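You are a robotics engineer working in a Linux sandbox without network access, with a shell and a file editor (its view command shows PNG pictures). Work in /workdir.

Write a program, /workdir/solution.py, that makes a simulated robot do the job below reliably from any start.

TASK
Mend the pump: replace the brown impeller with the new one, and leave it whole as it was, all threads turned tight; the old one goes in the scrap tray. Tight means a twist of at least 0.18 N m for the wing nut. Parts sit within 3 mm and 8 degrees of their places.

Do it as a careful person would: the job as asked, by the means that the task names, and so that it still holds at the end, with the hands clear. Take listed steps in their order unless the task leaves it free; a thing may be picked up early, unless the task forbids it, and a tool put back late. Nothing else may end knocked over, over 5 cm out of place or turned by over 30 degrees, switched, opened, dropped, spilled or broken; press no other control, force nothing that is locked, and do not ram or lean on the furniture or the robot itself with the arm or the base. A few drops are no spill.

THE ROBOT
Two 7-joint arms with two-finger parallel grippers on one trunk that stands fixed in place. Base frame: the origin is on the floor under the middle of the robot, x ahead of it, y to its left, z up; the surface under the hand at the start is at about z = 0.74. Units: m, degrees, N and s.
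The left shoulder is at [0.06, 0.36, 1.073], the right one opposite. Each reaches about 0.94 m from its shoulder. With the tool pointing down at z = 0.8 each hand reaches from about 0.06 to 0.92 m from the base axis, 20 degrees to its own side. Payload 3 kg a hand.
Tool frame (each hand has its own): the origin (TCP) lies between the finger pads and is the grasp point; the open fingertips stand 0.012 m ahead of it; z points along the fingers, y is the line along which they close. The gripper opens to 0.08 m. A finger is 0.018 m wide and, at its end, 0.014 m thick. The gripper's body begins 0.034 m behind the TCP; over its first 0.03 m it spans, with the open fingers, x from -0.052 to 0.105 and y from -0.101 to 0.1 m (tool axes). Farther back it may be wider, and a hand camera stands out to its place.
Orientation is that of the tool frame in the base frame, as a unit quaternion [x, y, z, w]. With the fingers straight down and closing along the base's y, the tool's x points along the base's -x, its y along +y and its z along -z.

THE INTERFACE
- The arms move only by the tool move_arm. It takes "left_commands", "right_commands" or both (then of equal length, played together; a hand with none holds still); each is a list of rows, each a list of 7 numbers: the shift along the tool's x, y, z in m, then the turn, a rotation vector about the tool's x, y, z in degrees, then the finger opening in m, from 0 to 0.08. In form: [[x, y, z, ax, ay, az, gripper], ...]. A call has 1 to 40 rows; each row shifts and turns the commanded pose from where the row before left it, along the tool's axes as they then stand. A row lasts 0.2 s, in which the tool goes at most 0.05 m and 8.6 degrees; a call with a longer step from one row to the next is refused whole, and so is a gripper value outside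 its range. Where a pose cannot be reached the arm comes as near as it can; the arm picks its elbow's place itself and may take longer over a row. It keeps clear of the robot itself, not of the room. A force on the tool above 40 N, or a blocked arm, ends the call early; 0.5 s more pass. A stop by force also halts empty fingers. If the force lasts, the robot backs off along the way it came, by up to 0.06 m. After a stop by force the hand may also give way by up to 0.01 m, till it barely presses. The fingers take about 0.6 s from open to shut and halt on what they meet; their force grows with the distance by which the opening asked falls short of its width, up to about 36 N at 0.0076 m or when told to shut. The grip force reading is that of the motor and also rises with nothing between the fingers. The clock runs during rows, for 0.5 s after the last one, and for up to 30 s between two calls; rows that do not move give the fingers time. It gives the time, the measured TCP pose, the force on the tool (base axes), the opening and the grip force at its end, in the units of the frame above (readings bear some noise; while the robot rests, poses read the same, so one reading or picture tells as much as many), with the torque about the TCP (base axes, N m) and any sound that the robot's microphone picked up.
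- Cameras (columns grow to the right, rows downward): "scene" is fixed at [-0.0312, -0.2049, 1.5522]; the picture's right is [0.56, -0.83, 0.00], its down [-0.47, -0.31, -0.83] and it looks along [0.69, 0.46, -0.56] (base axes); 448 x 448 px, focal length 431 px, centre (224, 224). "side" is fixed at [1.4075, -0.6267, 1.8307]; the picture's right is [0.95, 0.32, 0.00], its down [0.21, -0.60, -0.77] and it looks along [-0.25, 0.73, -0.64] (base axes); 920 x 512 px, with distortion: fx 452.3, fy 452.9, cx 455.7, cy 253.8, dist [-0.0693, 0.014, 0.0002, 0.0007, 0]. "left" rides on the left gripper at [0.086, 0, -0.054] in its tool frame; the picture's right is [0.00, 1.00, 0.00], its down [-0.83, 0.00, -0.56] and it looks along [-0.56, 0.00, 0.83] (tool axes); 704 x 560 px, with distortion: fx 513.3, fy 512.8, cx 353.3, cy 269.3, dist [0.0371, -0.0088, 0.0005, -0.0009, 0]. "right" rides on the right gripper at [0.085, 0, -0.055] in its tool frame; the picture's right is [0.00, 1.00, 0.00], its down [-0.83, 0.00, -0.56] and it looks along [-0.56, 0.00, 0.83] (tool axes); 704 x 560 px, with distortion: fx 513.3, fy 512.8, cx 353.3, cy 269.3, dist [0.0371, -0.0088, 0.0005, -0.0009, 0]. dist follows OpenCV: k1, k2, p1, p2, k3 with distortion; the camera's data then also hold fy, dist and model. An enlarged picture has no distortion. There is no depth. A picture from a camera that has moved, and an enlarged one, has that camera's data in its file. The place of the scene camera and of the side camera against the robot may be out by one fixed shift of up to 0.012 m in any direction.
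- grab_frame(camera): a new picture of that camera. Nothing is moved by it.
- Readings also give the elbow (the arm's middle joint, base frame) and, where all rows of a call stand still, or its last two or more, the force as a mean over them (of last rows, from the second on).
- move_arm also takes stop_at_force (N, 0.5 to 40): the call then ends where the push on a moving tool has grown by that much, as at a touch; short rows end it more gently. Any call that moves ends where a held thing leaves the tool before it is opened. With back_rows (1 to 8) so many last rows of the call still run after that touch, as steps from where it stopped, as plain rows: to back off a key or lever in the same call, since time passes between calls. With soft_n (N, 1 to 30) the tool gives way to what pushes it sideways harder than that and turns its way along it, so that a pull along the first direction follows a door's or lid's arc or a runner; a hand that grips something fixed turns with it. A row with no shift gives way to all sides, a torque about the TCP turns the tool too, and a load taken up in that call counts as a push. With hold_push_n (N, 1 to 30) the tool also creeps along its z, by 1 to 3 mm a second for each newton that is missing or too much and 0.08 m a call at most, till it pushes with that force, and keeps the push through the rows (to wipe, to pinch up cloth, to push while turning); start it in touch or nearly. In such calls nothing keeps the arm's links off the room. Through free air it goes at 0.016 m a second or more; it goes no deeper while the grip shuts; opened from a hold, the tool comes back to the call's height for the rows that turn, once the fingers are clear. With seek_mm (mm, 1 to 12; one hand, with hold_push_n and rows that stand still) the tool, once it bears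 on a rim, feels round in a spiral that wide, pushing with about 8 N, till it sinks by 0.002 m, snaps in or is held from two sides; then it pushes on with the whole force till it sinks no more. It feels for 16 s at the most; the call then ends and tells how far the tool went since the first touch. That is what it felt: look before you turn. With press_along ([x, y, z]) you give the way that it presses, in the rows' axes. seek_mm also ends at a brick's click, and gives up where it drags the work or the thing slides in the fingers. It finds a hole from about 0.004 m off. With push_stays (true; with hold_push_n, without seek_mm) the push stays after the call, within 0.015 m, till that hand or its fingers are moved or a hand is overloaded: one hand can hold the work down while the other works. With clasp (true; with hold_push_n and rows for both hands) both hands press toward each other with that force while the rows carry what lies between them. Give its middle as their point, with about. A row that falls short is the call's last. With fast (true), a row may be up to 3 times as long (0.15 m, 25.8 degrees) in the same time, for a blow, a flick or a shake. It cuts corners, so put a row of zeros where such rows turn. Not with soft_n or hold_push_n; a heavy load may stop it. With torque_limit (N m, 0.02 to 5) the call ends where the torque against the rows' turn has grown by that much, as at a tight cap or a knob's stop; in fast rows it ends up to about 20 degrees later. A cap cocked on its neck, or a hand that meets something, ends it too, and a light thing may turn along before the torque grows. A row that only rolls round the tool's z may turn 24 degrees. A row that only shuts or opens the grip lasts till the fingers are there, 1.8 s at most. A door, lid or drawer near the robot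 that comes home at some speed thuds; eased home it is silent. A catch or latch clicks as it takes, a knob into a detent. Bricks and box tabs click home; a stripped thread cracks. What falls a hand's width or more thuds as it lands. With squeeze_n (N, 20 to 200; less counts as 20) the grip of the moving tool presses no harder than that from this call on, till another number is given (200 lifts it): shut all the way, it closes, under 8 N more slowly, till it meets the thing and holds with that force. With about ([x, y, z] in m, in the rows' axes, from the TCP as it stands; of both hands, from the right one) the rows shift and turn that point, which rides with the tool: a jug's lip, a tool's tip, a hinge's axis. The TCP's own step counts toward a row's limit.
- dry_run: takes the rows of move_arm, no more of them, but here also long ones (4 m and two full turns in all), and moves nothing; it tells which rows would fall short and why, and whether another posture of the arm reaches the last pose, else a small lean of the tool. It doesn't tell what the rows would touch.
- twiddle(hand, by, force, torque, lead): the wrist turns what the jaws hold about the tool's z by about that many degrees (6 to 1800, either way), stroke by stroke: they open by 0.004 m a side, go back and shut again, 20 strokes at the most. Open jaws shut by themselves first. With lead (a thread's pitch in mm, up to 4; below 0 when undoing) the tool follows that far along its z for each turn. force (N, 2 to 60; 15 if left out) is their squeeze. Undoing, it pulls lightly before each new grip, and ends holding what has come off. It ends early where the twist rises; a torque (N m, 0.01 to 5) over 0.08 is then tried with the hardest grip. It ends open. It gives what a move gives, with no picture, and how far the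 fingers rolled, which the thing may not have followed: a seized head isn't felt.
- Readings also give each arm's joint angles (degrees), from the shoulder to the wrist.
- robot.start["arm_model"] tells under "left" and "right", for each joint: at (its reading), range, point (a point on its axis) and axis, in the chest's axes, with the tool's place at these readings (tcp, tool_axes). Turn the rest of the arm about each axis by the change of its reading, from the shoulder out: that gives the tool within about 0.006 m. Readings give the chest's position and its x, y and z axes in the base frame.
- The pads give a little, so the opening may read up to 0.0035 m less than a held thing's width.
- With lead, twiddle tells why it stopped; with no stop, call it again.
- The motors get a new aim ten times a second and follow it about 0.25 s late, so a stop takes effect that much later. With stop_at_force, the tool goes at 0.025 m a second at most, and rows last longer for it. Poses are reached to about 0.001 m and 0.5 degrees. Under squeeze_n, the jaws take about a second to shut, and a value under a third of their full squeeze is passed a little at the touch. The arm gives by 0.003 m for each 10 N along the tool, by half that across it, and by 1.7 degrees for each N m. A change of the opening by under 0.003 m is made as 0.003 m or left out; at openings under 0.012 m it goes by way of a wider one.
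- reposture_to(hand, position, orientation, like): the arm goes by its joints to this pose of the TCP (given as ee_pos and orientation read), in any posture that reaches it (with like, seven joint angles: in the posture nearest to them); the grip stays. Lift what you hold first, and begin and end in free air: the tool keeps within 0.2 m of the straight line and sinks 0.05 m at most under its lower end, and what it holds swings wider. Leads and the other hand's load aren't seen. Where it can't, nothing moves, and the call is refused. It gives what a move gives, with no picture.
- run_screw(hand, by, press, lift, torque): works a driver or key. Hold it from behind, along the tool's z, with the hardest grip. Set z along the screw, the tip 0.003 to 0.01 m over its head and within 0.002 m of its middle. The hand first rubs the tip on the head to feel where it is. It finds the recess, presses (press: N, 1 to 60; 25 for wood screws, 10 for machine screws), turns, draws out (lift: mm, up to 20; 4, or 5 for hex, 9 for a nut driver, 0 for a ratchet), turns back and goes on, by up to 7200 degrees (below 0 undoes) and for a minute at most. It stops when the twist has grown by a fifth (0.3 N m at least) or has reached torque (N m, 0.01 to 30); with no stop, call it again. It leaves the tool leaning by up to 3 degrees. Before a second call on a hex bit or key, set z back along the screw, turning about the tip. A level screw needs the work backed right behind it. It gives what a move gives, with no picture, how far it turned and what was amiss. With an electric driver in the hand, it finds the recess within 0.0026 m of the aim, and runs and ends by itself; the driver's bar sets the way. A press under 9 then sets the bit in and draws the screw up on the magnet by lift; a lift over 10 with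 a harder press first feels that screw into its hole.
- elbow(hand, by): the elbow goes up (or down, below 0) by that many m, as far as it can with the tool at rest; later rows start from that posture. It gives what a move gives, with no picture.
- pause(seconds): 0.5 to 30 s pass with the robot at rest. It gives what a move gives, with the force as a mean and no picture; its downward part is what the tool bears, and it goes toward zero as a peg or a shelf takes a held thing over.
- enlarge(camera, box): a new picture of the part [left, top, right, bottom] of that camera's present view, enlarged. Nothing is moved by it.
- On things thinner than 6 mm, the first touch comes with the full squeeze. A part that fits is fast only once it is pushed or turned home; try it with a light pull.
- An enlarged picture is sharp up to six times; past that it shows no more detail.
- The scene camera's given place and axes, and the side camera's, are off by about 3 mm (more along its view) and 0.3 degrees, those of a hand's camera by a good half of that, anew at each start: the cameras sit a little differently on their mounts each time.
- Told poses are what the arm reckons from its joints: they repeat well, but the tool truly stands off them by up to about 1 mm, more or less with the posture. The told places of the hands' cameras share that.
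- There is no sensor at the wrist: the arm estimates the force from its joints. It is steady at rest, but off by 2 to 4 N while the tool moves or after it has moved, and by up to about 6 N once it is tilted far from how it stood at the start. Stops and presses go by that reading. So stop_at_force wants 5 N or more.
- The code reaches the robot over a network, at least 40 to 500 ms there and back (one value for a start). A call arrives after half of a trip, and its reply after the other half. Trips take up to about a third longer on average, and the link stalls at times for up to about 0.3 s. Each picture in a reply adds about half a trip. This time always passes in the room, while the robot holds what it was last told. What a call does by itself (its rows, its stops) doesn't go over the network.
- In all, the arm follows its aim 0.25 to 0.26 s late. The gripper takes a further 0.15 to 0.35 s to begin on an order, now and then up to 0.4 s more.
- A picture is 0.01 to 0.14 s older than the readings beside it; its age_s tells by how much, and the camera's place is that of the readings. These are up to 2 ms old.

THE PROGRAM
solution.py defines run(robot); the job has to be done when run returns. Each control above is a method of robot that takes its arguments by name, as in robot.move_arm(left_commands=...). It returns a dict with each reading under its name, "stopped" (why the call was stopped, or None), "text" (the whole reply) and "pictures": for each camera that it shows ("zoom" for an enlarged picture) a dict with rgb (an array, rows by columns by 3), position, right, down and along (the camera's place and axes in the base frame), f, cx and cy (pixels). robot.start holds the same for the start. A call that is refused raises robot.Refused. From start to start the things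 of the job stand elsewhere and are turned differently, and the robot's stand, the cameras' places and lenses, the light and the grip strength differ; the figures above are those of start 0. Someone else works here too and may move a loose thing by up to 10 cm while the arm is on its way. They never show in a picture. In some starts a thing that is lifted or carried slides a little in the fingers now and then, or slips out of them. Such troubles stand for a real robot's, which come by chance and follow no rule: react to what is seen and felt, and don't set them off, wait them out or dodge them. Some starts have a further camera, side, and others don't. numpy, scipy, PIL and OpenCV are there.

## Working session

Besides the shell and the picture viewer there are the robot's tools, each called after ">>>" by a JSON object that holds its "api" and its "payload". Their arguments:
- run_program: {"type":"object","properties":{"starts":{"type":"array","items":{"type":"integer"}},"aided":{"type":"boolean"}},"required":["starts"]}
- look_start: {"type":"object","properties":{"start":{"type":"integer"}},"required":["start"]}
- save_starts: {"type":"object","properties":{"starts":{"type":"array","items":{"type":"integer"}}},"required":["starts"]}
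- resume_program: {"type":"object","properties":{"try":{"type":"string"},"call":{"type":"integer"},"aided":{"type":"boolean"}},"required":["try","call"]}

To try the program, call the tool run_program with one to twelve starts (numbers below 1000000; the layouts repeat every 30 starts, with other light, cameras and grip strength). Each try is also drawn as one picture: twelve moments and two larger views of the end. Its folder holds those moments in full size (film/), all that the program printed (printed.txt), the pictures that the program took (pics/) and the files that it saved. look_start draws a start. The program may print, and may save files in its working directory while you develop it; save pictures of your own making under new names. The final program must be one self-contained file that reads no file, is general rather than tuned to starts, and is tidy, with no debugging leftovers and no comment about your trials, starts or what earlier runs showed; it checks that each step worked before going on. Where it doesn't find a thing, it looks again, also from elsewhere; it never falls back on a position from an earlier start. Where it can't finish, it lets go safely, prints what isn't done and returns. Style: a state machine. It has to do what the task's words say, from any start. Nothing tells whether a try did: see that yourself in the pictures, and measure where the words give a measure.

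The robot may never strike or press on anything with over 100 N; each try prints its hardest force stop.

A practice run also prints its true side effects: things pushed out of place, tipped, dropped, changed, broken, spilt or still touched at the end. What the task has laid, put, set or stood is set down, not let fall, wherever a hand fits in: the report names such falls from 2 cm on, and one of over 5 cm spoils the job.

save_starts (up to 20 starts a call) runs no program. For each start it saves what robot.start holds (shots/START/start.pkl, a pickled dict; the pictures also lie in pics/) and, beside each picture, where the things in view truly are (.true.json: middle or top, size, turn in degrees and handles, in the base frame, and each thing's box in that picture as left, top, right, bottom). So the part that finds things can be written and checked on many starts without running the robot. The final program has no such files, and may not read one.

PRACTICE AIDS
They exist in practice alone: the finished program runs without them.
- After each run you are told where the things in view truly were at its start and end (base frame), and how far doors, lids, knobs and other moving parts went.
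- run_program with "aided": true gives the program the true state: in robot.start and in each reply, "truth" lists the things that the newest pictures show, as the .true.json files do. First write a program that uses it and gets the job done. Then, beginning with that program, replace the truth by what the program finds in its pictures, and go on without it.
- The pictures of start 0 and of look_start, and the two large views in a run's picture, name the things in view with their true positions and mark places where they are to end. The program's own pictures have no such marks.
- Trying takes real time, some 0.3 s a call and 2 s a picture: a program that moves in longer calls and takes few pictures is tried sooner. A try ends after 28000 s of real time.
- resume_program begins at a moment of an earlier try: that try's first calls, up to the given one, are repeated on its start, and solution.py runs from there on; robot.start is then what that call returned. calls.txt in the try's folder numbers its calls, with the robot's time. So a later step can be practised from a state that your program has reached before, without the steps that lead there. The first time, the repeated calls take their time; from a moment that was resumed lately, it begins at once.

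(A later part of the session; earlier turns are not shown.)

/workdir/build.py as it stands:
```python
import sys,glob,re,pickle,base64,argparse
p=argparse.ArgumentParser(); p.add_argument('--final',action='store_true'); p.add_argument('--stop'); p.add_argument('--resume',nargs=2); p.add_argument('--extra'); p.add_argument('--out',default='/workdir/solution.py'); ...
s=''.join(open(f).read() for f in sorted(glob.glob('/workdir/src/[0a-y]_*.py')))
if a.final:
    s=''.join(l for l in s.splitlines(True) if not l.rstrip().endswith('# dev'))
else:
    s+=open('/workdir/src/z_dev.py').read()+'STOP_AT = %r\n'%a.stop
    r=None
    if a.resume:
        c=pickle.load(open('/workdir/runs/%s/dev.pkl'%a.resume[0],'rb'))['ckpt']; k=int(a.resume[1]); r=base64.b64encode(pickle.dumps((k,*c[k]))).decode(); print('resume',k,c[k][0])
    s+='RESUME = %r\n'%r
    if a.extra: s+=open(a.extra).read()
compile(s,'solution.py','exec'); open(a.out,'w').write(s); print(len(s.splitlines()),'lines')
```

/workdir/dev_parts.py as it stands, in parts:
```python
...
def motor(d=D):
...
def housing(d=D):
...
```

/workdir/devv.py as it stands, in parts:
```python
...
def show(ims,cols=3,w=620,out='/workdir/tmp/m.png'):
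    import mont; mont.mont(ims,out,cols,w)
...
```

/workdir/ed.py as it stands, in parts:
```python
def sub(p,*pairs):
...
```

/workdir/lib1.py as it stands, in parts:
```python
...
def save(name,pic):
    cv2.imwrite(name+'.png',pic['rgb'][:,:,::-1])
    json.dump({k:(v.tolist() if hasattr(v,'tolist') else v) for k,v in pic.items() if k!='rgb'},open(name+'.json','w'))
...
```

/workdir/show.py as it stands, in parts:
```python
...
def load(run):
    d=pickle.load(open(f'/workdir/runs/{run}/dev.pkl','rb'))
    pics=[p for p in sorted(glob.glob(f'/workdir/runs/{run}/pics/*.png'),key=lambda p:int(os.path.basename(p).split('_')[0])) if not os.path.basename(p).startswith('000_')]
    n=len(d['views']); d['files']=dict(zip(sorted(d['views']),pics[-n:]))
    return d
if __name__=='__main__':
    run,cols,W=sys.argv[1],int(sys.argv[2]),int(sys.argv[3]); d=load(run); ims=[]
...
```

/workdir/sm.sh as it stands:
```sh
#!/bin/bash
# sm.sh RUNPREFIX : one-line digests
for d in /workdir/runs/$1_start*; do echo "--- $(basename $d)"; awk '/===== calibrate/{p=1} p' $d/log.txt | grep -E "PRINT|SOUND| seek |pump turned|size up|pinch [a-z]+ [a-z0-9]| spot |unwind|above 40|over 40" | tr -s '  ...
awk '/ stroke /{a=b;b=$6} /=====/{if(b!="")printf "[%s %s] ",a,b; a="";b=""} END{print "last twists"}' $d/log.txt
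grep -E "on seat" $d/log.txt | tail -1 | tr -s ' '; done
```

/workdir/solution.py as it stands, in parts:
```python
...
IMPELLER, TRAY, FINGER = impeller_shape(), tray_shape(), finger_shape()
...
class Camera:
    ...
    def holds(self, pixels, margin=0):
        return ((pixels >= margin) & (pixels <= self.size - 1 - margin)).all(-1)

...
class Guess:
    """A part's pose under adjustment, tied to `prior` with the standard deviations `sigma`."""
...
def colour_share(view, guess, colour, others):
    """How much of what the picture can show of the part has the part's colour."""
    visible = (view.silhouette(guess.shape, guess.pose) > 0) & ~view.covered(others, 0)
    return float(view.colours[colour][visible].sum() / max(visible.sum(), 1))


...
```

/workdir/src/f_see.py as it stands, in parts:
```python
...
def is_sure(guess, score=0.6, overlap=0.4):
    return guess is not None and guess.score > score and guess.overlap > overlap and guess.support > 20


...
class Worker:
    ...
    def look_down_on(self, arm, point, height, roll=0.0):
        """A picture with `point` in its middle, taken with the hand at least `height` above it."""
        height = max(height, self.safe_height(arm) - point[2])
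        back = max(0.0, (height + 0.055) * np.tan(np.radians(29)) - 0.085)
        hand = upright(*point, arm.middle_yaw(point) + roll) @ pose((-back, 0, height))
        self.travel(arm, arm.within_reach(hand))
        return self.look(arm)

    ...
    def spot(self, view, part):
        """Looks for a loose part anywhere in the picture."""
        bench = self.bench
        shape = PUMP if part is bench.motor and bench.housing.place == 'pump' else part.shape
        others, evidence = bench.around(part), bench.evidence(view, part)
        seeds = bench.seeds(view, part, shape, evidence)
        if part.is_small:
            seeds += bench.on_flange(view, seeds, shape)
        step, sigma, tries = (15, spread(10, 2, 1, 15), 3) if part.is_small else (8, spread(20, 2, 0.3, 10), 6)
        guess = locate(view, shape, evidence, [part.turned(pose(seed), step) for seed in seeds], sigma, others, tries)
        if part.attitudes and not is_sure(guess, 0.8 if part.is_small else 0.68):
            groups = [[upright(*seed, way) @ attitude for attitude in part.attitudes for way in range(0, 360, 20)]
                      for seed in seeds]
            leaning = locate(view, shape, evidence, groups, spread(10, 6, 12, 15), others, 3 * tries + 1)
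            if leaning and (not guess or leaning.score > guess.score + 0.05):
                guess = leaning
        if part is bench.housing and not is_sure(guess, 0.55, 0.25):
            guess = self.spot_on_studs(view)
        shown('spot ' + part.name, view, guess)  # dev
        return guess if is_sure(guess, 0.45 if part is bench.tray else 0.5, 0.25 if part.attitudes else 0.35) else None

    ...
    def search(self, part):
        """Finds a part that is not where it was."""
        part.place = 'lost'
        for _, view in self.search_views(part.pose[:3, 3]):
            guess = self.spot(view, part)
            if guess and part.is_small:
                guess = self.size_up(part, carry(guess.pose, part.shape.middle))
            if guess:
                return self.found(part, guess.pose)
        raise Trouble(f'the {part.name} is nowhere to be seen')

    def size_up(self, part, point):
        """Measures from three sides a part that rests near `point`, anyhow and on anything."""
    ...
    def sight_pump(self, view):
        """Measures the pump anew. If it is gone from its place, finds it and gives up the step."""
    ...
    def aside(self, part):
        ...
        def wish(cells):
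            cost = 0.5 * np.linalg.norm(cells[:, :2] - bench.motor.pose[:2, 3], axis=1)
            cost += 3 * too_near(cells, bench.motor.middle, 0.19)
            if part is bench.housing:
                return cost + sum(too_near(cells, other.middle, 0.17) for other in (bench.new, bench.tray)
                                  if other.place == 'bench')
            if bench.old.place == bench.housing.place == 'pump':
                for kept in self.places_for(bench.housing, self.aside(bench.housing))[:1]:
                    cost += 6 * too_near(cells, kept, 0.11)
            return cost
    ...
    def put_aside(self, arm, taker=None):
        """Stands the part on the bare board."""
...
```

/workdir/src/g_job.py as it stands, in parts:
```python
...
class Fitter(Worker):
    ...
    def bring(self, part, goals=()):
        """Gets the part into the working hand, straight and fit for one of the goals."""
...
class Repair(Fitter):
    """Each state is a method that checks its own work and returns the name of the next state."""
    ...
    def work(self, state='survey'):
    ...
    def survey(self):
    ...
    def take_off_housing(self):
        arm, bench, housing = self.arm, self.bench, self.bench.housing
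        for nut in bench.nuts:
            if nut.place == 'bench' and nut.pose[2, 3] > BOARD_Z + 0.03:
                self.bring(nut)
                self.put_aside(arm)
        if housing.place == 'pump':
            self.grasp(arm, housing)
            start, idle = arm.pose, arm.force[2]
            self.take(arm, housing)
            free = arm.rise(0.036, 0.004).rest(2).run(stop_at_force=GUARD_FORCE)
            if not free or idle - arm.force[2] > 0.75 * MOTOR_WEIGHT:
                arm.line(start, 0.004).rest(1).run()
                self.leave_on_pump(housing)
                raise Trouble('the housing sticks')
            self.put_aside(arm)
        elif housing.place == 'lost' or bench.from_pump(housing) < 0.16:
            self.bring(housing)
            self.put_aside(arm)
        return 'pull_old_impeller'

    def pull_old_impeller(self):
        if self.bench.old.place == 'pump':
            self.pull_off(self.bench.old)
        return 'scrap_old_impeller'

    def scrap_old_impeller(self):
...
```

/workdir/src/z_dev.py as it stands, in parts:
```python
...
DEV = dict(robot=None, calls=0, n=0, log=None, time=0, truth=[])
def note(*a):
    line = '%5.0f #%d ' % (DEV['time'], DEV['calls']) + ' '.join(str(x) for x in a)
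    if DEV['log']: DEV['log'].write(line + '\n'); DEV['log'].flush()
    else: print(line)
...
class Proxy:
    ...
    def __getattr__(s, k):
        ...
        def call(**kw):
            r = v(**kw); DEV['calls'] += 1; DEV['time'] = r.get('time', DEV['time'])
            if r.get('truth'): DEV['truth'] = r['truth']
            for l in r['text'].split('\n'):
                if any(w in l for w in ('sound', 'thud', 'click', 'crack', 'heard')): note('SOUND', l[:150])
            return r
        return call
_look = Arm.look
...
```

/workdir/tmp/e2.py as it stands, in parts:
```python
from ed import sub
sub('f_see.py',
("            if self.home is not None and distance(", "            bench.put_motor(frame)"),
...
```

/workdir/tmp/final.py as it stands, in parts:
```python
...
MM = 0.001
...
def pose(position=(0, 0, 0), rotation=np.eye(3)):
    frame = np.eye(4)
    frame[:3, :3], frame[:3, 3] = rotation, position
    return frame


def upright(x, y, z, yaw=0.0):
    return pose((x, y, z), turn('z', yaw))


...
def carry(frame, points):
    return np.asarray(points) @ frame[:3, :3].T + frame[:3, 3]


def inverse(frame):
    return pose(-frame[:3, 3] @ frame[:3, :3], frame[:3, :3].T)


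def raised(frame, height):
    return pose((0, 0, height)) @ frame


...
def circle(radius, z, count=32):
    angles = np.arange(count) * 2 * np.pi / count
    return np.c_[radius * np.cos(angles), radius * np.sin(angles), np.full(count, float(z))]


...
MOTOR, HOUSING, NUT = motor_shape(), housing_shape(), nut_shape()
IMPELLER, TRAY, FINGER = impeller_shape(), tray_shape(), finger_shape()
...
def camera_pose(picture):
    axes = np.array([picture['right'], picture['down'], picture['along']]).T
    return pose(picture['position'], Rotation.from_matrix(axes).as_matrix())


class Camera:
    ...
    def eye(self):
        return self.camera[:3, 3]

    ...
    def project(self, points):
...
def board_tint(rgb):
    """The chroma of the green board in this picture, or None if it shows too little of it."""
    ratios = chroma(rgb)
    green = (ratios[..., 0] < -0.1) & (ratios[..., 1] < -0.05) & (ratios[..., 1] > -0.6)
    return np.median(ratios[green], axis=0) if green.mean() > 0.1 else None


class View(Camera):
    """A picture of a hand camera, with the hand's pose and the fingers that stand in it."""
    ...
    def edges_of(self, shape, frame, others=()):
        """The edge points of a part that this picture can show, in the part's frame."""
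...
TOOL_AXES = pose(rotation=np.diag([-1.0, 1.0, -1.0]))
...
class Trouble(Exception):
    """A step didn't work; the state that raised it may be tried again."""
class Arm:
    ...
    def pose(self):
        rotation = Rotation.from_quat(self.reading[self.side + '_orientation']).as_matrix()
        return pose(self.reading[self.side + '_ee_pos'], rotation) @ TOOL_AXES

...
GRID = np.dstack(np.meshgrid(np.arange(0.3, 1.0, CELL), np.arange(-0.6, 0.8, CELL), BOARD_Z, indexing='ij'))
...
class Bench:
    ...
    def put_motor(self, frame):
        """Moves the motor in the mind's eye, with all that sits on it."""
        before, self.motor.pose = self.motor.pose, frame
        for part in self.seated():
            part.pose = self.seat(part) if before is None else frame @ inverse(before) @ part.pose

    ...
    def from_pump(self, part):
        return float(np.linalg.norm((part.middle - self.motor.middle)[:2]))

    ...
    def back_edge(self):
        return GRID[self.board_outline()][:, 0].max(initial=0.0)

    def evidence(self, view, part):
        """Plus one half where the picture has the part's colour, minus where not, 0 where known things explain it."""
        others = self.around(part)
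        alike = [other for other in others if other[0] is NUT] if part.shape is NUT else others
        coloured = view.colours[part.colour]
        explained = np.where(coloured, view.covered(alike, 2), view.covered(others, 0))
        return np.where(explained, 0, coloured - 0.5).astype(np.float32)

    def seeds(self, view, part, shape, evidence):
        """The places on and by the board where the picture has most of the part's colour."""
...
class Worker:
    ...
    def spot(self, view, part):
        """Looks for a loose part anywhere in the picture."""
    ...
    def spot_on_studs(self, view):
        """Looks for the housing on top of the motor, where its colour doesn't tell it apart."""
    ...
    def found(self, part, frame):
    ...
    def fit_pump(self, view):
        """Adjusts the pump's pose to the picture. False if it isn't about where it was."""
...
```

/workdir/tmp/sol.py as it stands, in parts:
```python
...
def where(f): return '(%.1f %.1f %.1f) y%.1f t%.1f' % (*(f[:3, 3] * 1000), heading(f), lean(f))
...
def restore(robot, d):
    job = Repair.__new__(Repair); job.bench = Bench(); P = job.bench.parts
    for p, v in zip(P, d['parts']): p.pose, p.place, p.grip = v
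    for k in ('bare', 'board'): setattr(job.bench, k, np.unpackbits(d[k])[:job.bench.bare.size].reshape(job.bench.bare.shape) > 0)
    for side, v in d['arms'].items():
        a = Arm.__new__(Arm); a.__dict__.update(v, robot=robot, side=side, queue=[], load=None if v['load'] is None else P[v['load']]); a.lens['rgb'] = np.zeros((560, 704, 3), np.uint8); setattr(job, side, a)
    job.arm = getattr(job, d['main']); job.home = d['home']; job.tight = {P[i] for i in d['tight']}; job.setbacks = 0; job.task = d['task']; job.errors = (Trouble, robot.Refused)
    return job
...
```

View /workdir/tmp/m.png

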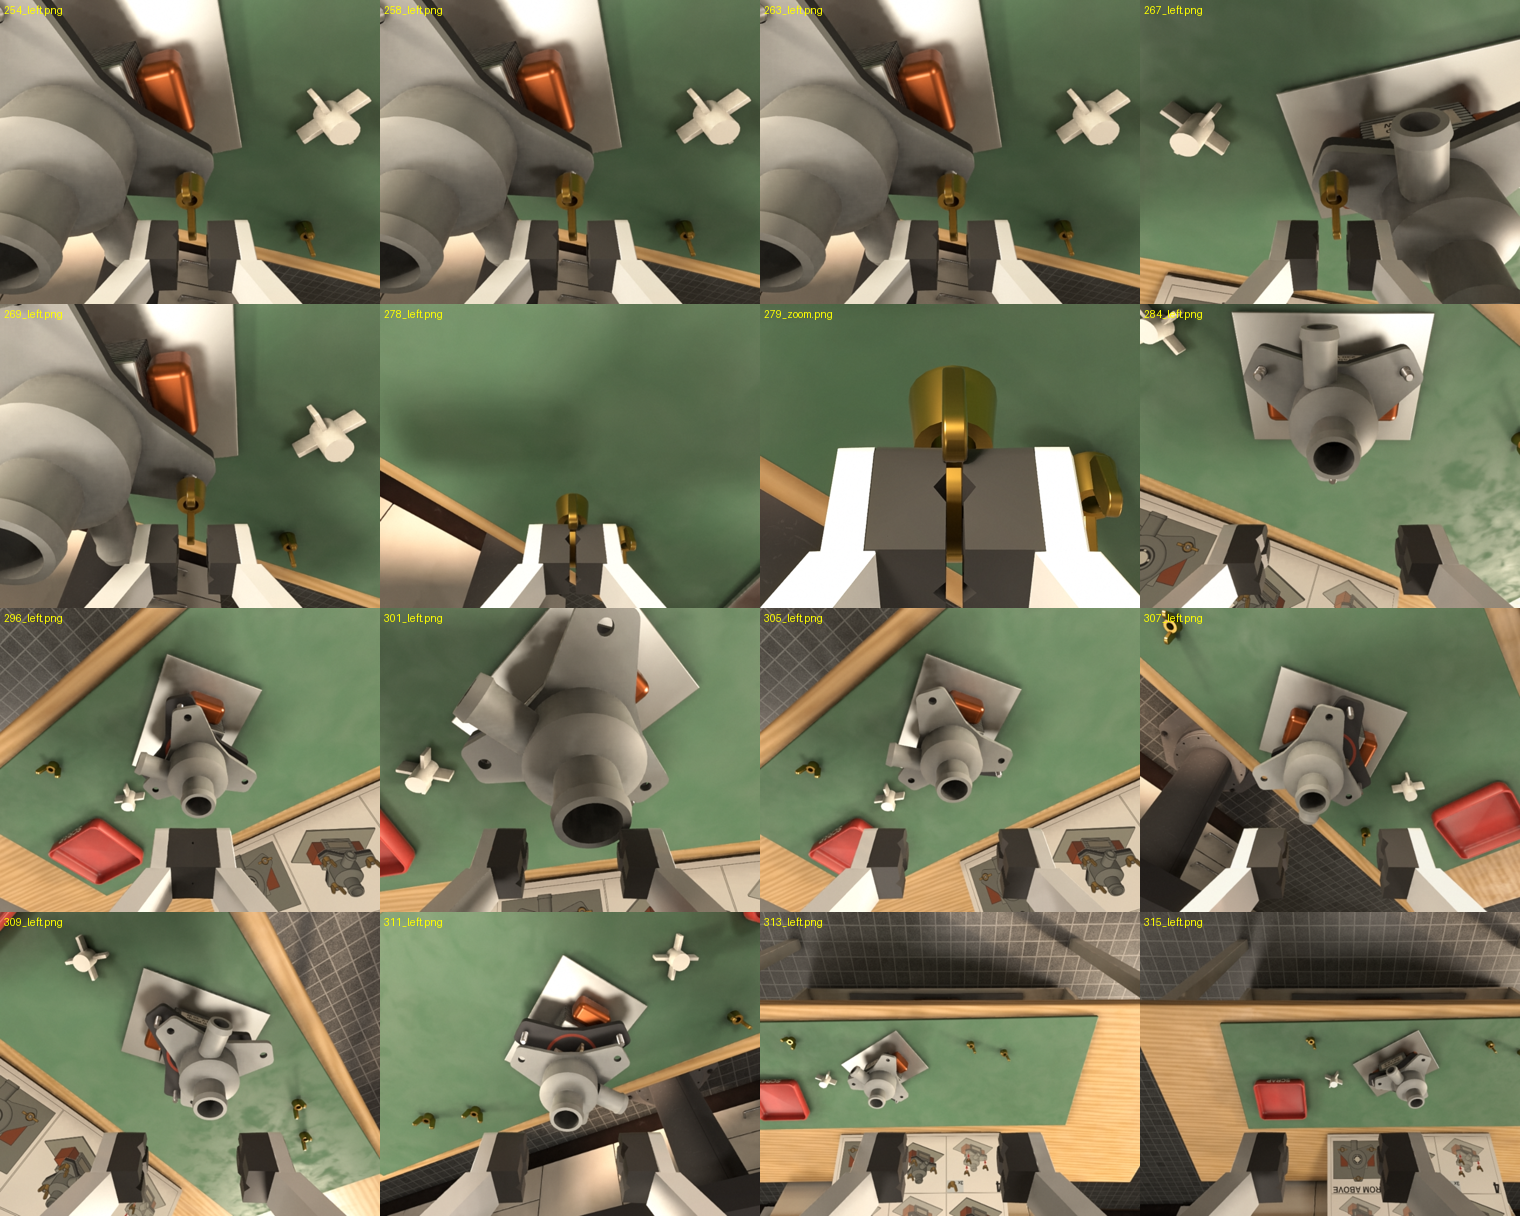

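```bash
cd /workdir && python3 build.py --out tmp/dev.py && cat > tmp/off26.py <<'EOF'
import sys, pickle, json, glob, time, numpy as np
from PIL import Image, ImageDraw
src=open('/workdir/tmp/dev.py').read()
G={}; exec(compile(src,'sol','exec'),G); globals().update(G)
class R:
    class Refused(Exception): pass
r=R(); r.start=pickle.load(open('shots/0/start.pkl','rb'))
def pic(n):
    f=glob.glob(f'runs/046_start26/pics/{n}_*.png')[0]; d=json.load(open(f[:-3]+'json')); d['rgb']=np.array(Image.open(f).convert('RGB')); return d
job=Repair(r); B=job.bench; arm=job.left
p0=json.load(open('runs/046_start26/pics/000_left.json')) if glob.glob('runs/046_start26/pics/000_left.json') else None
def view_of(n,width):
    p=pic(n); hand=camera_pose(p)@inverse(arm.mount)
    fingers=[(FINGER, hand @ upright(0, 0, 0, side) @ pose((0, width / 2, 0)) @ TOOL_AXES, 2*MM) for side in (0,180)]
    t=board_tint(p['rgb'])
    return View(p,np.eye(4),hand,fingers,t if t is not None else arm.tint)
B.put_motor(upright(0.686,0.119,0.75,-57)@pose((0,-0.004,0)))
B.motor.place='bench'
loc=carry(inverse(upright(0.727,0.154,0.745,-89)),GRID.reshape(-1,3)).reshape(GRID.shape)
B.board=(abs(loc[...,0])<0.39)&(abs(loc[...,1])<0.15)
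job.found(B.tray,upright(0.772,-0.136,0.75,-89)); job.found(B.new,upright(0.717,-0.016,0.75,64))
for nut,(x,y,a) in zip(B.nuts,((0.63,0.299,39),(0.619,-0.061,38),(0.649,0.369,-134))): job.found(nut,upright(x,y,0.75,a))
job.fit_pump(view_of(284,0.048))
B.housing.place='lost'
if __name__=='__main__':
  for n,w in ((296,0),(305,0.048),(307,0.048),(309,0.048),(311,0.048),(313,0.048),(315,0.048)):
    v=view_of(n,w); t=time.time()
    g=job.spot(v,B.housing); print(n, None if g is None else where(g.pose), '%.1fs'%(time.time()-t))
    g=job.spot_on_studs(v); print('   on studs', where(g.pose), '%.2f %.2f %d'%(g.score,g.overlap,g.support))
EOF
python3 tmp/off26.py
```

```text
2388 lines
    0 #0 pump (683.3 119.1 748.3) y-56.8 t0.4 s0.74 o0.00 n449 v0
    0 #0 spot housing (688.1 121.9 817.8) y-58.6 t0.3 s0.78 o0.99 n286 v0
296 (688.1 121.9 817.8) y-58.6 t0.3 4.3s
   on studs (688.1 121.9 817.8) y-58.6 t0.3 0.78 0.99 286
    0 #0 spot housing (670.0 126.3 816.3) y-52.5 t3.6 s0.81 o0.99 n284 v0
305 (670.0 126.3 816.3) y-52.5 t3.6 4.2s
   on studs (670.0 126.3 816.3) y-52.5 t3.6 0.81 0.99 284
    0 #0 spot housing (669.1 125.2 816.3) y-52.5 t4.0 s0.77 o0.99 n280 v0
307 (669.1 125.2 816.3) y-52.5 t4.0 4.2s
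   on studs (669.1 125.2 816.3) y-52.5 t4.0 0.77 0.99 280
    0 #0 spot housing (668.5 127.0 815.9) y-52.5 t3.7 s0.86 o1.00 n297 v0
309 (668.5 127.0 815.9) y-52.5 t3.7 4.1s
   on studs (668.5 127.0 815.9) y-52.5 t3.7 0.86 1.00 297
    0 #0 spot housing (668.0 125.8 816.1) y-52.5 t4.0 s0.78 o0.99 n270 v0
311 (668.0 125.8 816.1) y-52.5 t4.0 4.2s
   on studs (668.0 125.8 816.1) y-52.5 t4.0 0.78 0.99 270
    0 #0 spot housing (670.1 126.7 816.5) y-52.6 t3.5 s0.78 o1.00 n291 v0
313 (670.1 126.7 816.5) y-52.6 t3.5 4.2s
   on studs (670.1 126.7 816.5) y-52.6 t3.5 0.78 1.00 291
    0 #0 spot housing (670.6 126.6 816.4) y-52.5 t3.4 s0.78 o0.99 n270 v0
315 (670.6 126.6 816.4) y-52.5 t3.4 4.2s
   on studs (670.6 126.6 816.4) y-52.5 t3.4 0.78 0.99 270
```

```bash
cd /workdir && python3 build.py --stop pull_old_impeller
```

```text
2388 lines
```

>>> {"api": "run_program", "payload": {"starts": [26], "aided": true}}

```text
start 26: the program ran to its end; ended at 505 s after 268 calls; force stops 0; side effects: none; picture: runs/047_start26/film.png
truly, at the start (base frame, m): drain pump motor middle [0.685, 0.119, 0.784], turned -57.0 degrees; impeller middle [0.717, -0.016, 0.762], turned 64.0 degrees; pump housing middle [0.685, 0.118, 0.832], turned -57.0 degrees; wing nut middle [0.727, 0.146, 0.817], turned -57.0 degrees; wing nut middle [0.633, 0.14, 0.817], turned -57.0 degrees; wing nut middle [0.683, 0.063, 0.817], turned -57.0 degrees; scrap tray top [0.772, -0.136, 0.754], turned -89.0 degrees; scrap tray middle [0.772, -0.136, 0.761], turned -89.0 degrees; green parts board middle [0.727, 0.154, 0.745], turned -89.0 degrees
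truly, at the end (base frame, m): drain pump motor middle [0.686, 0.12, 0.784], turned -57.0 degrees; impeller middle [0.717, -0.016, 0.762], turned 64.0 degrees; pump housing middle [0.743, 0.301, 0.78], turned -50.0 degrees; wing nut middle [0.63, 0.3, 0.76], turned -140.0 degrees; wing nut middle [0.62, -0.06, 0.76], turned 38.0 degrees; wing nut middle [0.651, 0.37, 0.76], turned -164.0 degrees; brown impeller middle [0.683, 0.118, 0.816], turned -57.0 degrees; scrap tray top [0.772, -0.136, 0.754], turned -89.0 degrees; green parts board middle [0.727, 0.154, 0.745], turned -89.0 degrees; drain pump leaflet middle [1.003, 0.18, 0.873], turned -89.0 degrees; scrap tray middle [0.772, -0.136, 0.761], turned -89.0 degrees
```

```bash
cd /workdir && cp tmp/final_044.py solution.py; d=$(ls -d runs/04*_start26 | tail -1); echo $d; tail -22 $d/log.txt | cut -c1-200
```

```text
runs/047_start26
  439 #233 wings s0.84 n139 off [0.2 0.1] yaw -1.3 dz -0.00 lift 5.6 err [-0.  -0.6 -0.3]
  448 #237 pump (682.7 118.3 749.8) y-56.6 t0.2 s0.81 o0.00 n238 v61
  448 #237 wings s0.80 n127 off [ 0. -0.] yaw 0.9 dz -0.05 lift 6.0 err [-0.  -1.3 -0.6]
  456 #241 pump (682.4 118.1 749.8) y-56.6 t0.3 s0.80 o0.00 n235 v62
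  456 #241 wings s0.81 n129 off [-0.2 -0.1] yaw 1.4 dz 0.04 lift 6.0 err [ 0.2 -0.6 -0.3]
  457 #242 settle [ 0.3 -0.  -0.2] [-0.1 -0.   0.2]
  462 #245 nut pull 2.5 [ 0.6 -0.9  0.3]
  464 #246 nut pull 6.2 [ 0.6 -1.2  0.6]
  469 #248 short left [ 0.0026  0.0011  0.0002 -0.0017 -0.0023 -0.0126] (649.8 369.8 815.4) y-164.0 t0.1 [20.1, 31.8, -20.5, 118.1, 19.1, 33.4, -176.9] []
  471 #251 load wing nut 3 (0.2 0.0 -25.2) y-0.4 t1.0 s0.90 o0.00 n67 v64
  471 #251   grip moved [0.42 0.06 0.16] [-0.8  0.7 -0.6]
  475 #253 set down wing nut 3 short 0.4 [-1.1 -1.1  3.8] 0.0025 (650.0 370.0 750.0) y-163.8 t0.0
  478 #254 ===== take_off_nuts
  478 #254 ===== take_off_housing
  482 #256 pump (683.0 118.4 749.9) y-56.7 t0.2 s0.74 o0.00 n450 v65
  486 #258 settle [-0.3  0.1 -0.4] [-0.1 -0.   0.3]
  489 #260 grasp housing 0.0294 [-0.8 -0.2  0.7]
  496 #263 elbow left [62.1, 43.9, -49.2, 97.2, 38.4, 57.4, 32.0] [30.0, 31.9, -10.0, 99.2, 6.8, 49.5, 50.1] [0.2 0.5 0.4]
  499 #265 load housing (0.0 -0.0 -54.3) y-89.8 t0.2 s0.84 o0.00 n248 v66
  499 #265   grip moved [-0.04 -0.02  0.03] [ 0.1  0.1 -0.1]
  503 #267 set down housing short -0.4 [ 0.3 -0.6 -0.3] 0.0294 (740.0 300.0 750.0) y-49.8 t0.0
  505 #268 ===== pull_old_impeller
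```

```bash
cd /workdir && cat > tmp/off26b.py <<'EOF'
import sys, pickle, json, glob, time, numpy as np
from PIL import Image, ImageDraw
src=open('/workdir/tmp/dev.py').read()
G={}; exec(compile(src,'sol','exec'),G); globals().update(G)
class R:
    class Refused(Exception): pass
def pic(n):
    f=glob.glob(f'runs/046_start26/pics/{n}_*.png')[0]; d=json.load(open(f[:-3]+'json')); d['rgb']=np.array(Image.open(f).convert('RGB')); return d
ck=pickle.load(open('runs/047_start26/dev.pkl','rb'))['ckpt']
job=restore(R(),ck[254][1]); B=job.bench; arm=job.left
def view_of(n,width):
    p=pic(n); hand=camera_pose(p)@inverse(arm.mount)
    fingers=[(FINGER, hand @ upright(0, 0, 0, side) @ pose((0, width / 2, 0)) @ TOOL_AXES, 0.8*MM) for side in (0,180)]
    t=board_tint(p['rgb'])
    return View(p,arm.correction,hand,fingers,t if t is not None else arm.tint)
job.fit_pump(view_of(284,0.048))
B.housing.place='lost'
if __name__=='__main__':
  for n,w in ((296,0),):
    v=view_of(n,w); B.survey(v); t=time.time()
    ev=B.evidence(v,B.housing); print(B.seeds(v,B.housing,HOUSING,ev), B.back_edge())
    g=job.spot(v,B.housing); print(n, None if g is None else where(g.pose), '%.1fs'%(time.time()-t))
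    job.found(B.housing,g.pose); print(B.housing.place, B.from_pump(B.housing), where(B.housing.pose))
    im=np.array(v.rgb).copy()
    for x,y in v.project(carry(g.pose,v.edges_of(g.shape,g.pose)[0])).astype(int): cv2.circle(im,(x,y),1,(255,0,255),-1)
    Image.fromarray(im).save('tmp/m.png')
EOF
python3 tmp/off26b.py
```

```text
    0 #0 pump (683.0 117.9 749.8) y-56.8 t0.2 s0.74 o0.00 n447 v0
[array([0.76, 0.07, 0.75]), array([0.88, 0.22, 0.75])] 0.8800000000000006
    0 #0 spot housing (854.8 228.5 788.3) y59.5 t39.9 s0.62 o0.43 n116 v0
296 (854.8 228.5 788.3) y59.5 t39.9 3.2s
bench 0.22126282544884565 (854.8 228.5 788.3) y59.5 t39.9
```

View /workdir/tmp/m.png

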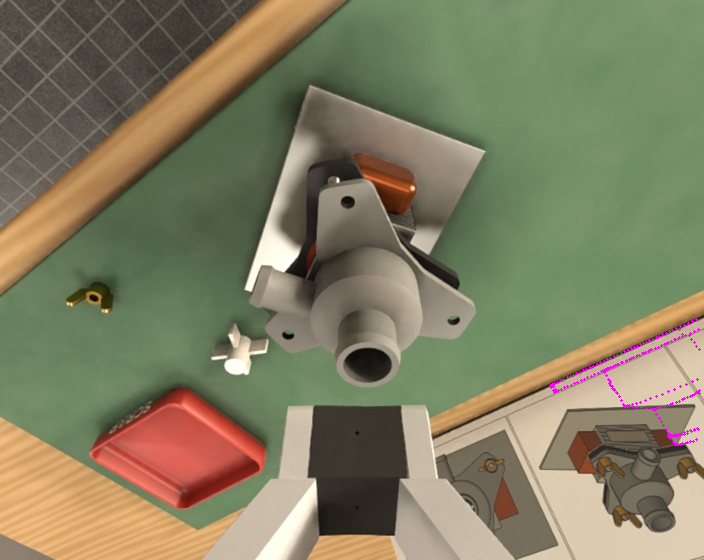

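```bash
cd /workdir && cat show.py devv.py | head -80; ls runs/043_start16/pics | head -8
```

```text
"""python3 show.py RUN COLS WIDTH v1 v2 ... : pictures of a run with the fits drawn in -> tmp/m.png (v may be 12:x0,y0,x1,y1)"""
import sys,glob,pickle,cv2,numpy as np,os
def load(run):
    d=pickle.load(open(f'/workdir/runs/{run}/dev.pkl','rb'))
    pics=[p for p in sorted(glob.glob(f'/workdir/runs/{run}/pics/*.png'),key=lambda p:int(os.path.basename(p).split('_')[0])) if not os.path.basename(p).startswith('000_')]
    n=len(d['views']); d['files']=dict(zip(sorted(d['views']),pics[-n:]))
    return d
if __name__=='__main__':
    run,cols,W=sys.argv[1],int(sys.argv[2]),int(sys.argv[3]); d=load(run); ims=[]
    for a in sys.argv[4:]:
        if '/' in a: run,a=a.split('/'); d=load(run)
        raw=a.endswith('r'); a=a.rstrip('r')
        v,_,crop=a.partition(':'); v=int(v); im=cv2.imread(d['files'][v])
        x0,y0,x1,y1=map(int,crop.split(',')) if crop else (0,0,im.shape[1],im.shape[0])
        k=W/(x1-x0); im=cv2.resize(im[y0:y1,x0:x1],(W,int(round((y1-y0)*k))),interpolation=cv2.INTER_AREA if k<1 else cv2.INTER_CUBIC)
        for j,(n,tag,px) in enumerate([f for f in d['fits'] or [] if f[0]==v and not raw]):
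            for p in (px+0.5-(x0,y0))*k-0.5: cv2.circle(im,(int(round(p[0])),int(round(p[1]))),0 if W<450 else 1,[(0,0,255),(255,0,255),(255,255,0),(255,0,0)][j%4],-1)
        cv2.putText(im,f'{run[-7:]} v{v}',(3,14),0,0.45,(0,255,255),1); ims.append(im)
    H=max(i.shape[0] for i in ims); ims=[np.pad(i,((0,H-i.shape[0]),(0,0),(0,0))) for i in ims]
    while len(ims)%cols: ims.append(ims[0]*0)
    cv2.imwrite('/workdir/tmp/m.png',np.vstack([np.hstack(ims[i:i+cols]) for i in range(0,len(ims),cols)]))
import json,glob,os,sys; sys.path.insert(0,"/workdir")
for f in ('src/a_geom.py','src/b_parts.py','src/c_view.py'): exec(open('/workdir/'+f).read())
MOUNT=pose((0.0853,0,-0.0553),np.array([[0,1,0],[-np.cos(np.radians(34)),0,-np.sin(np.radians(34))],[-np.sin(np.radians(34)),0,np.cos(np.radians(34))]]).T)
def loadv(n,corr=np.eye(4),width=None,grow=2.5):
    d=json.load(open('/workdir/runs/'+n+'.json')); d['rgb']=cv2.imread('/workdir/runs/'+n+'.png')[:,:,::-1].copy()
    v=View(d,corr); v.name=n; v.meta=d
    w=width if width is not None else d.get('width',0.08)
    v.tool=v.told@np.linalg.inv(MOUNT); v.width=w
    v.blockers=[(FINGER,v.tool@upright(0,0,0,a)@pose((0,w/2,0)),grow*MM) for a in (0,180)]
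    return v
def truth(n):
    t=json.load(open('/workdir/runs/'+n+'.true.json')); return t['things'] if isinstance(t,dict) else t
def draw(view,items,scale=1,crop=None,others=()):
    im=np.clip(255*(view.rgb[:,:,::-1]/255.)**0.75,0,255).astype(np.uint8)
    im=cv2.resize(im,None,fx=scale,fy=scale,interpolation=cv2.INTER_CUBIC); allp=[]
    for sh,fr in items:
        p,t,w=view.edges_of(sh,fr,[(s2,f2,-0.2*MM) for s2,f2 in items if f2 is not fr]+list(others))
        px=(view.project(carry(fr,p))+0.5)*scale-0.5; allp.append(px)
        for q in px: cv2.circle(im,(int(round(q[0]*16)),int(round(q[1]*16))),14,(0,0,255),-1,cv2.LINE_AA,4)
    if crop and sum(map(len,allp)):
        a=np.vstack(allp); lo=np.maximum(a.min(0)-crop,0).astype(int); hi=(a.max(0)+crop).astype(int); im=im[lo[1]:hi[1],lo[0]:hi[0]]
    return im
def show(ims,cols=3,w=620,out='/workdir/tmp/m.png'):
    import mont; mont.mont(ims,out,cols,w)
def pp(f): return '(%.2f %.2f %.2f) yaw %.2f tilt %.2f'%(*(f[:3,3]*1000),heading(f),lean(f))
def pg(f): g=gap(f,np.eye(4)); return '%s mm %s deg'%((g[:3]*1000).round(2),np.degrees(g[3:]).round(3))
from scipy.spatial import cKDTree
def refine_shape(d,free,sets,reaches=(3,2,1.5,1,1,0.7,0.7,0.5),sig=2.0):
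    """sets: list of (builder, [views], Guess-like pose, sigma, others(list of builder, same pose))"""
    d=dict(d); G=[Guess(None,p,s) for b,v,p,s,o in sets]; d0=dict(d)
    for reach in reaches:
        built={}; der={}
        for b in {s[0] for s in sets}|{x for s in sets for x in s[4]}:
            built[b]=b(d); der[b]=[]
            for k in free:
                for e in (0.003,-0.003,0.0003):
                    r=b({**d,k:d[k]+e}).rows
                    if len(r)==len(built[b].rows): break
                der[b].append((r[:,:3]-built[b].rows[:,:3])/e)
            der[b]=np.stack(der[b],-1)
        ms=[]
        for g,(b,vs,p,s,o) in zip(G,sets):
            g.shape=built[b]; tree=cKDTree(g.shape.rows[:,:3])
            for v in vs:
                m=Match(v,g,[(built[x],g.pose,-0.2*MM) for x in o],reach*MM)
                if len(m.points): m.der=der[b][tree.query(m.points)[1]]; ms.append(m)
        n=6*len(G)+len(free)
        for blur in np.array([0.5,0.4,0.3,0.25])*reach*MM:
            w=np.concatenate([1/g.sigma**2 for g in G]+[np.full(len(free),1/sig**2)])
            A=np.diag(w); b_=w*np.concatenate([gap(g.prior,g.pose) for g in G]+[[d0[k]-d[k] for k in free]])
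            for m in ms:
                e,l,wd=m.misses(blur); J=np.zeros((len(e),n)); i=6*G.index(m.guess); so,_=m.slopes(); J[:,i:i+6]=so
                J[:,6*len(G):]=np.einsum('ni,nik->nk',so[:,:3]@m.guess.pose[:3,:3],m.der)
                t=m.weights*l/(l+0.15)/(EDGE_DOUBT*wd)**2; A+=J.T@(J*t[:,None]); b_+=J.T@(e*t)
            x=np.linalg.solve(A,b_)
            for i,g in enumerate(G): g.pose=nudged(g.pose,x[6*i:6*i+6])
            dx=x[6*len(G):]
            for k,v in zip(free,dx): d[k]+=v
            for m in ms: m.points=m.points+m.der@dx
000_left.json
000_left.png
000_right.json
000_right.png
000_scene.json
000_scene.png
000_side.json
000_side.png
```

```bash
cd /workdir && md5sum solution.py && cat > tmp/studs_neg.py <<'EOF'
import sys, pickle, json, glob, time, numpy as np
sys.path.insert(0,'/workdir')
from PIL import Image
import show
src=open('/workdir/tmp/dev.py').read()
G={}; exec(compile(src,'sol','exec'),G); G['note']=lambda *a:None; globals().update(G)
class R:
    class Refused(Exception): pass
def view_of(d,n,arm):
    f=d['files'][n]; p=json.load(open(f[:-3]+'json')); p['rgb']=np.array(Image.open(f).convert('RGB')); m=d['views'][n]
    fingers=[(FINGER, m['hand'] @ upright(0, 0, 0, side) @ pose((0, m['width'] / 2, 0)) @ TOOL_AXES, 0.8*MM) for side in (0,180)]
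    return View(p,inverse(m['told'])@m['camera'],m['hand'],fingers,m['tint'])
if __name__=='__main__':
  for run in sys.argv[1:]:
    d=show.load(run); ck=d['ckpt']; calls=sorted(ck)
    for c,nxt in zip(calls,calls[1:]):
        state,pl=ck[c]
        if state not in ('pull_old_impeller','scrap_old_impeller','fit_new_impeller','press_new_impeller'): continue
        for n,m in d['views'].items():
            if c<m['call']<=nxt and not m['zoom']:
                job=restore(R(),pl); B=job.bench; v=view_of(d,n,job.left)
                if not v.holds(v.project(B.motor.middle),30): continue
                B.housing.place='lost'
                g=job.spot_on_studs(v)
                sh=colour_share(v,Guess(IMPELLER,B.old.pose,None),'brown',()) if B.old.place=='pump' else -1
                print(run,state,n,'h%.2f'%(m['hand'][2,3]),'studs s%.2f o%.2f n%d'%(g.score,g.overlap,g.support),'brown %.2f'%sh,flush=True)
EOF
(python3 tmp/studs_neg.py 043_start16 043_start35 042_start14 042_start17 041_start10 041_start11 > tmp/a.txt &  python3 tmp/studs_neg.py 043_start43 043_start45 042_start18 042_start19 041_start12 039_start7 > tmp/b.txt; wait); cat tmp/a.txt tmp/b.txt | sort -k6,6r | head -24; echo; cat tmp/a.txt tmp/b.txt | grep pull_old
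```

```text
17640d4d1c8dee5cf1c59128b2601ae0  solution.py
043_start45 scrap_old_impeller 80 h0.83 studs s0.61 o0.65 n63 brown -1.00
041_start12 fit_new_impeller 86 h0.86 studs s0.46 o0.88 n138 brown -1.00
043_start35 fit_new_impeller 84 h0.86 studs s0.45 o0.82 n130 brown -1.00
043_start16 fit_new_impeller 87 h0.86 studs s0.44 o0.87 n129 brown -1.00
041_start10 press_new_impeller 80 h0.89 studs s0.42 o0.81 n151 brown -1.00
042_start17 fit_new_impeller 92 h0.86 studs s0.42 o0.85 n136 brown -1.00
042_start17 press_new_impeller 94 h0.89 studs s0.42 o0.82 n150 brown -1.00
043_start35 pull_old_impeller 74 h0.89 studs s0.42 o0.74 n151 brown 1.00
042_start17 pull_old_impeller 66 h0.89 studs s0.41 o0.71 n146 brown 1.00
043_start45 fit_new_impeller 82 h0.84 studs s0.41 o0.93 n23 brown -1.00
041_start10 press_new_impeller 82 h0.89 studs s0.40 o0.81 n143 brown -1.00
042_start17 press_new_impeller 96 h0.89 studs s0.40 o0.81 n145 brown -1.00
042_start19 press_new_impeller 85 h0.89 studs s0.40 o0.78 n133 brown -1.00
041_start10 pull_old_impeller 69 h0.89 studs s0.39 o0.74 n139 brown 1.00
042_start19 pull_old_impeller 72 h0.89 studs s0.39 o0.68 n131 brown 1.00
043_start16 fit_new_impeller 86 h0.90 studs s0.39 o0.86 n140 brown -1.00
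043_start35 press_new_impeller 88 h0.89 studs s0.39 o0.83 n133 brown -1.00
043_start43 fit_new_impeller 84 h0.90 studs s0.39 o0.86 n142 brown -1.00
043_start43 fit_new_impeller 85 h0.86 studs s0.39 o0.86 n118 brown -1.00
039_start7 press_new_impeller 85 h0.89 studs s0.38 o0.79 n131 brown -1.00
039_start7 press_new_impeller 87 h0.89 studs s0.38 o0.78 n128 brown -1.00
041_start10 fit_new_impeller 78 h0.86 studs s0.38 o0.83 n120 brown -1.00
042_start18 press_new_impeller 82 h0.89 studs s0.38 o0.81 n128 brown -1.00
042_start18 pull_old_impeller 69 h0.89 studs s0.38 o0.70 n130 brown 1.00

043_start16 pull_old_impeller 78 h0.89 studs s0.36 o0.71 n124 brown 1.00
043_start35 pull_old_impeller 74 h0.89 studs s0.42 o0.74 n151 brown 1.00
042_start14 pull_old_impeller 71 h0.89 studs s0.33 o0.65 n113 brown 1.00
042_start17 pull_old_impeller 66 h0.89 studs s0.41 o0.71 n146 brown 1.00
041_start10 pull_old_impeller 69 h0.89 studs s0.39 o0.74 n139 brown 1.00
041_start11 pull_old_impeller 78 h0.89 studs s0.30 o0.75 n100 brown 0.99
043_start43 pull_old_impeller 76 h0.89 studs s0.36 o0.67 n126 brown 1.00
043_start45 pull_old_impeller 76 h0.89 studs s0.38 o0.68 n133 brown 1.00
042_start18 pull_old_impeller 69 h0.89 studs s0.38 o0.70 n130 brown 1.00
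042_start19 pull_old_impeller 72 h0.89 studs s0.39 o0.68 n131 brown 1.00
041_start12 pull_old_impeller 76 h0.89 studs s0.34 o0.70 n120 brown 1.00
039_start7 pull_old_impeller 66 h0.89 studs s0.37 o0.70 n125 brown 1.00
```

```bash
cd /workdir && python3 - <<'EOF'
from ed import sub
sub('f_see.py',
'''        if part is bench.housing and not is_sure(guess, 0.55, 0.25):
            guess = self.spot_on_studs(view)
''',
'''        if part is bench.housing:
            perched = self.spot_on_studs(view)
            if not is_sure(guess, 0.55, 0.25) or is_sure(perched, guess.score, 0.25):
                guess = perched
''',
'''            if guess and part.is_small:
                guess = self.size_up(''',
'''            if guess and part.attitudes:
                guess = self.size_up(''')
sub('g_job.py',
'''            self.bring(housing)
            self.put_aside(arm)
        return 'pull_old_impeller'
''',
'''            self.bring(housing)
            self.put_aside(arm)
        view = self.look_down_on(arm, bench.old.middle, 0.12)
        if colour_share(view, Guess(IMPELLER, bench.old.pose, None), bench.old.colour, ()) < 0.5:
            self.search(housing)
            self.sight_pump(self.look_down_on(arm, bench.motor.middle, 0.16))
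            raise Trouble('the brown impeller has not come into view')
        return 'pull_old_impeller'
''')
sub('z_dev.py',
'''            for l in r['text'].split('\\n'):
''',
'''            for l in r['text'].split('\\n'):
                if l.startswith('stops so far') and l != DEV.get('stops'): DEV['stops'] = l; note('FORCE', l, k, {a: b for a, b in kw.items() if 'commands' not in a})
''')
EOF
cat build.py; sed -i 's/PRINT|SOUND|/PRINT|SOUND|FORCE|/' sm.sh; python3 build.py --out tmp/dev.py; python3 tmp/off26b.py
```

```text
import sys,glob,re,pickle,base64,argparse
p=argparse.ArgumentParser(); p.add_argument('--final',action='store_true'); p.add_argument('--stop'); p.add_argument('--resume',nargs=2); p.add_argument('--extra'); p.add_argument('--out',default='/workdir/solution.py'); a=p.parse_args()
s=''.join(open(f).read() for f in sorted(glob.glob('/workdir/src/[0a-y]_*.py')))
if a.final:
    s=''.join(l for l in s.splitlines(True) if not l.rstrip().endswith('# dev'))
else:
    s+=open('/workdir/src/z_dev.py').read()+'STOP_AT = %r\n'%a.stop
    r=None
    if a.resume:
        c=pickle.load(open('/workdir/runs/%s/dev.pkl'%a.resume[0],'rb'))['ckpt']; k=int(a.resume[1]); r=base64.b64encode(pickle.dumps((k,*c[k]))).decode(); print('resume',k,c[k][0])
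    s+='RESUME = %r\n'%r
    if a.extra: s+=open(a.extra).read()
compile(s,'solution.py','exec'); open(a.out,'w').write(s); print(len(s.splitlines()),'lines')
2396 lines
    0 #0 pump (683.0 117.9 749.8) y-56.8 t0.2 s0.74 o0.00 n447 v0
[array([0.76, 0.07, 0.75]), array([0.88, 0.22, 0.75])] 0.8800000000000006
    0 #0 spot housing (686.8 121.8 819.0) y-58.6 t0.1 s0.78 o0.99 n286 v0
296 (686.8 121.8 819.0) y-58.6 t0.1 4.4s
bench 0.005470252299414893 (686.8 121.8 819.0) y-58.6 t0.0
```

```bash
cd /workdir && cat >> tmp/off26b.py <<'EOF'
  for n in (296,305,307,309,311,284):
    print(n, 'brown share %.2f'%colour_share(view_of(n,0.048),Guess(IMPELLER,B.old.pose,None),'brown',()))
EOF
python3 tmp/off26b.py | tail -6
cat > tmp/x26.py <<'EOF'
def EXTRA(job, state):
    for arm in job.arms:
        arm.reading = arm.robot.start; arm.aim = arm.pose; arm.opening = arm.width if arm is job.right else 0.0
    note(job.left.robot.start['text'][:300])
    h = job.bench.housing; h.place = 'lost'; h.pose = raised(h.pose, 0.04)
    job.task = 'take_off_housing'; job.setbacks = 1; job.errors = (Trouble, job.left.robot.Refused, ValueError, cv2.error)
    job.work('recover')
EOF
python3 build.py --resume 047_start26 254 --extra tmp/x26.py
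```

```text
296 brown share 1.00
305 brown share 1.00
307 brown share 0.65
309 brown share 0.37
311 brown share 0.64
284 brown share 0.66
resume 254 take_off_housing
2403 lines
```

>>> {"api": "resume_program", "payload": {"try": "046_start26", "call": 252, "aided": true}}

```text
start 26: the program ran to its end; ended at 1592 s after 621 calls; force stops 1, the hardest at 40 N; side effects: none; picture: runs/048_start26/film.png
truly, at the start (base frame, m): drain pump motor middle [0.685, 0.119, 0.784], turned -57.0 degrees; impeller middle [0.717, -0.016, 0.762], turned 64.0 degrees; pump housing middle [0.685, 0.118, 0.832], turned -57.0 degrees; wing nut middle [0.727, 0.146, 0.817], turned -57.0 degrees; wing nut middle [0.633, 0.14, 0.817], turned -57.0 degrees; wing nut middle [0.683, 0.063, 0.817], turned -57.0 degrees; scrap tray top [0.772, -0.136, 0.754], turned -89.0 degrees; scrap tray middle [0.772, -0.136, 0.761], turned -89.0 degrees; green parts board middle [0.727, 0.154, 0.745], turned -89.0 degrees
truly, at the end (base frame, m): drain pump motor middle [0.686, 0.119, 0.784], turned -57.0 degrees; impeller middle [0.683, 0.116, 0.817], turned 123.0 degrees; pump housing middle [0.686, 0.118, 0.832], turned -57.0 degrees; wing nut middle [0.728, 0.146, 0.817], turned -84.0 degrees; wing nut middle [0.634, 0.139, 0.817], turned -150.0 degrees; wing nut middle [0.683, 0.062, 0.817], turned 151.0 degrees; brown impeller middle [0.767, -0.131, 0.766], turned 13.0 degrees; scrap tray top [0.772, -0.136, 0.754], turned -89.0 degrees
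The twist on wing nut 1 is 0.32 N m.
The twist on wing nut 2 is 0.33 N m.
The twist on wing nut 3 is 0.41 N m.
The pump is mended.
```

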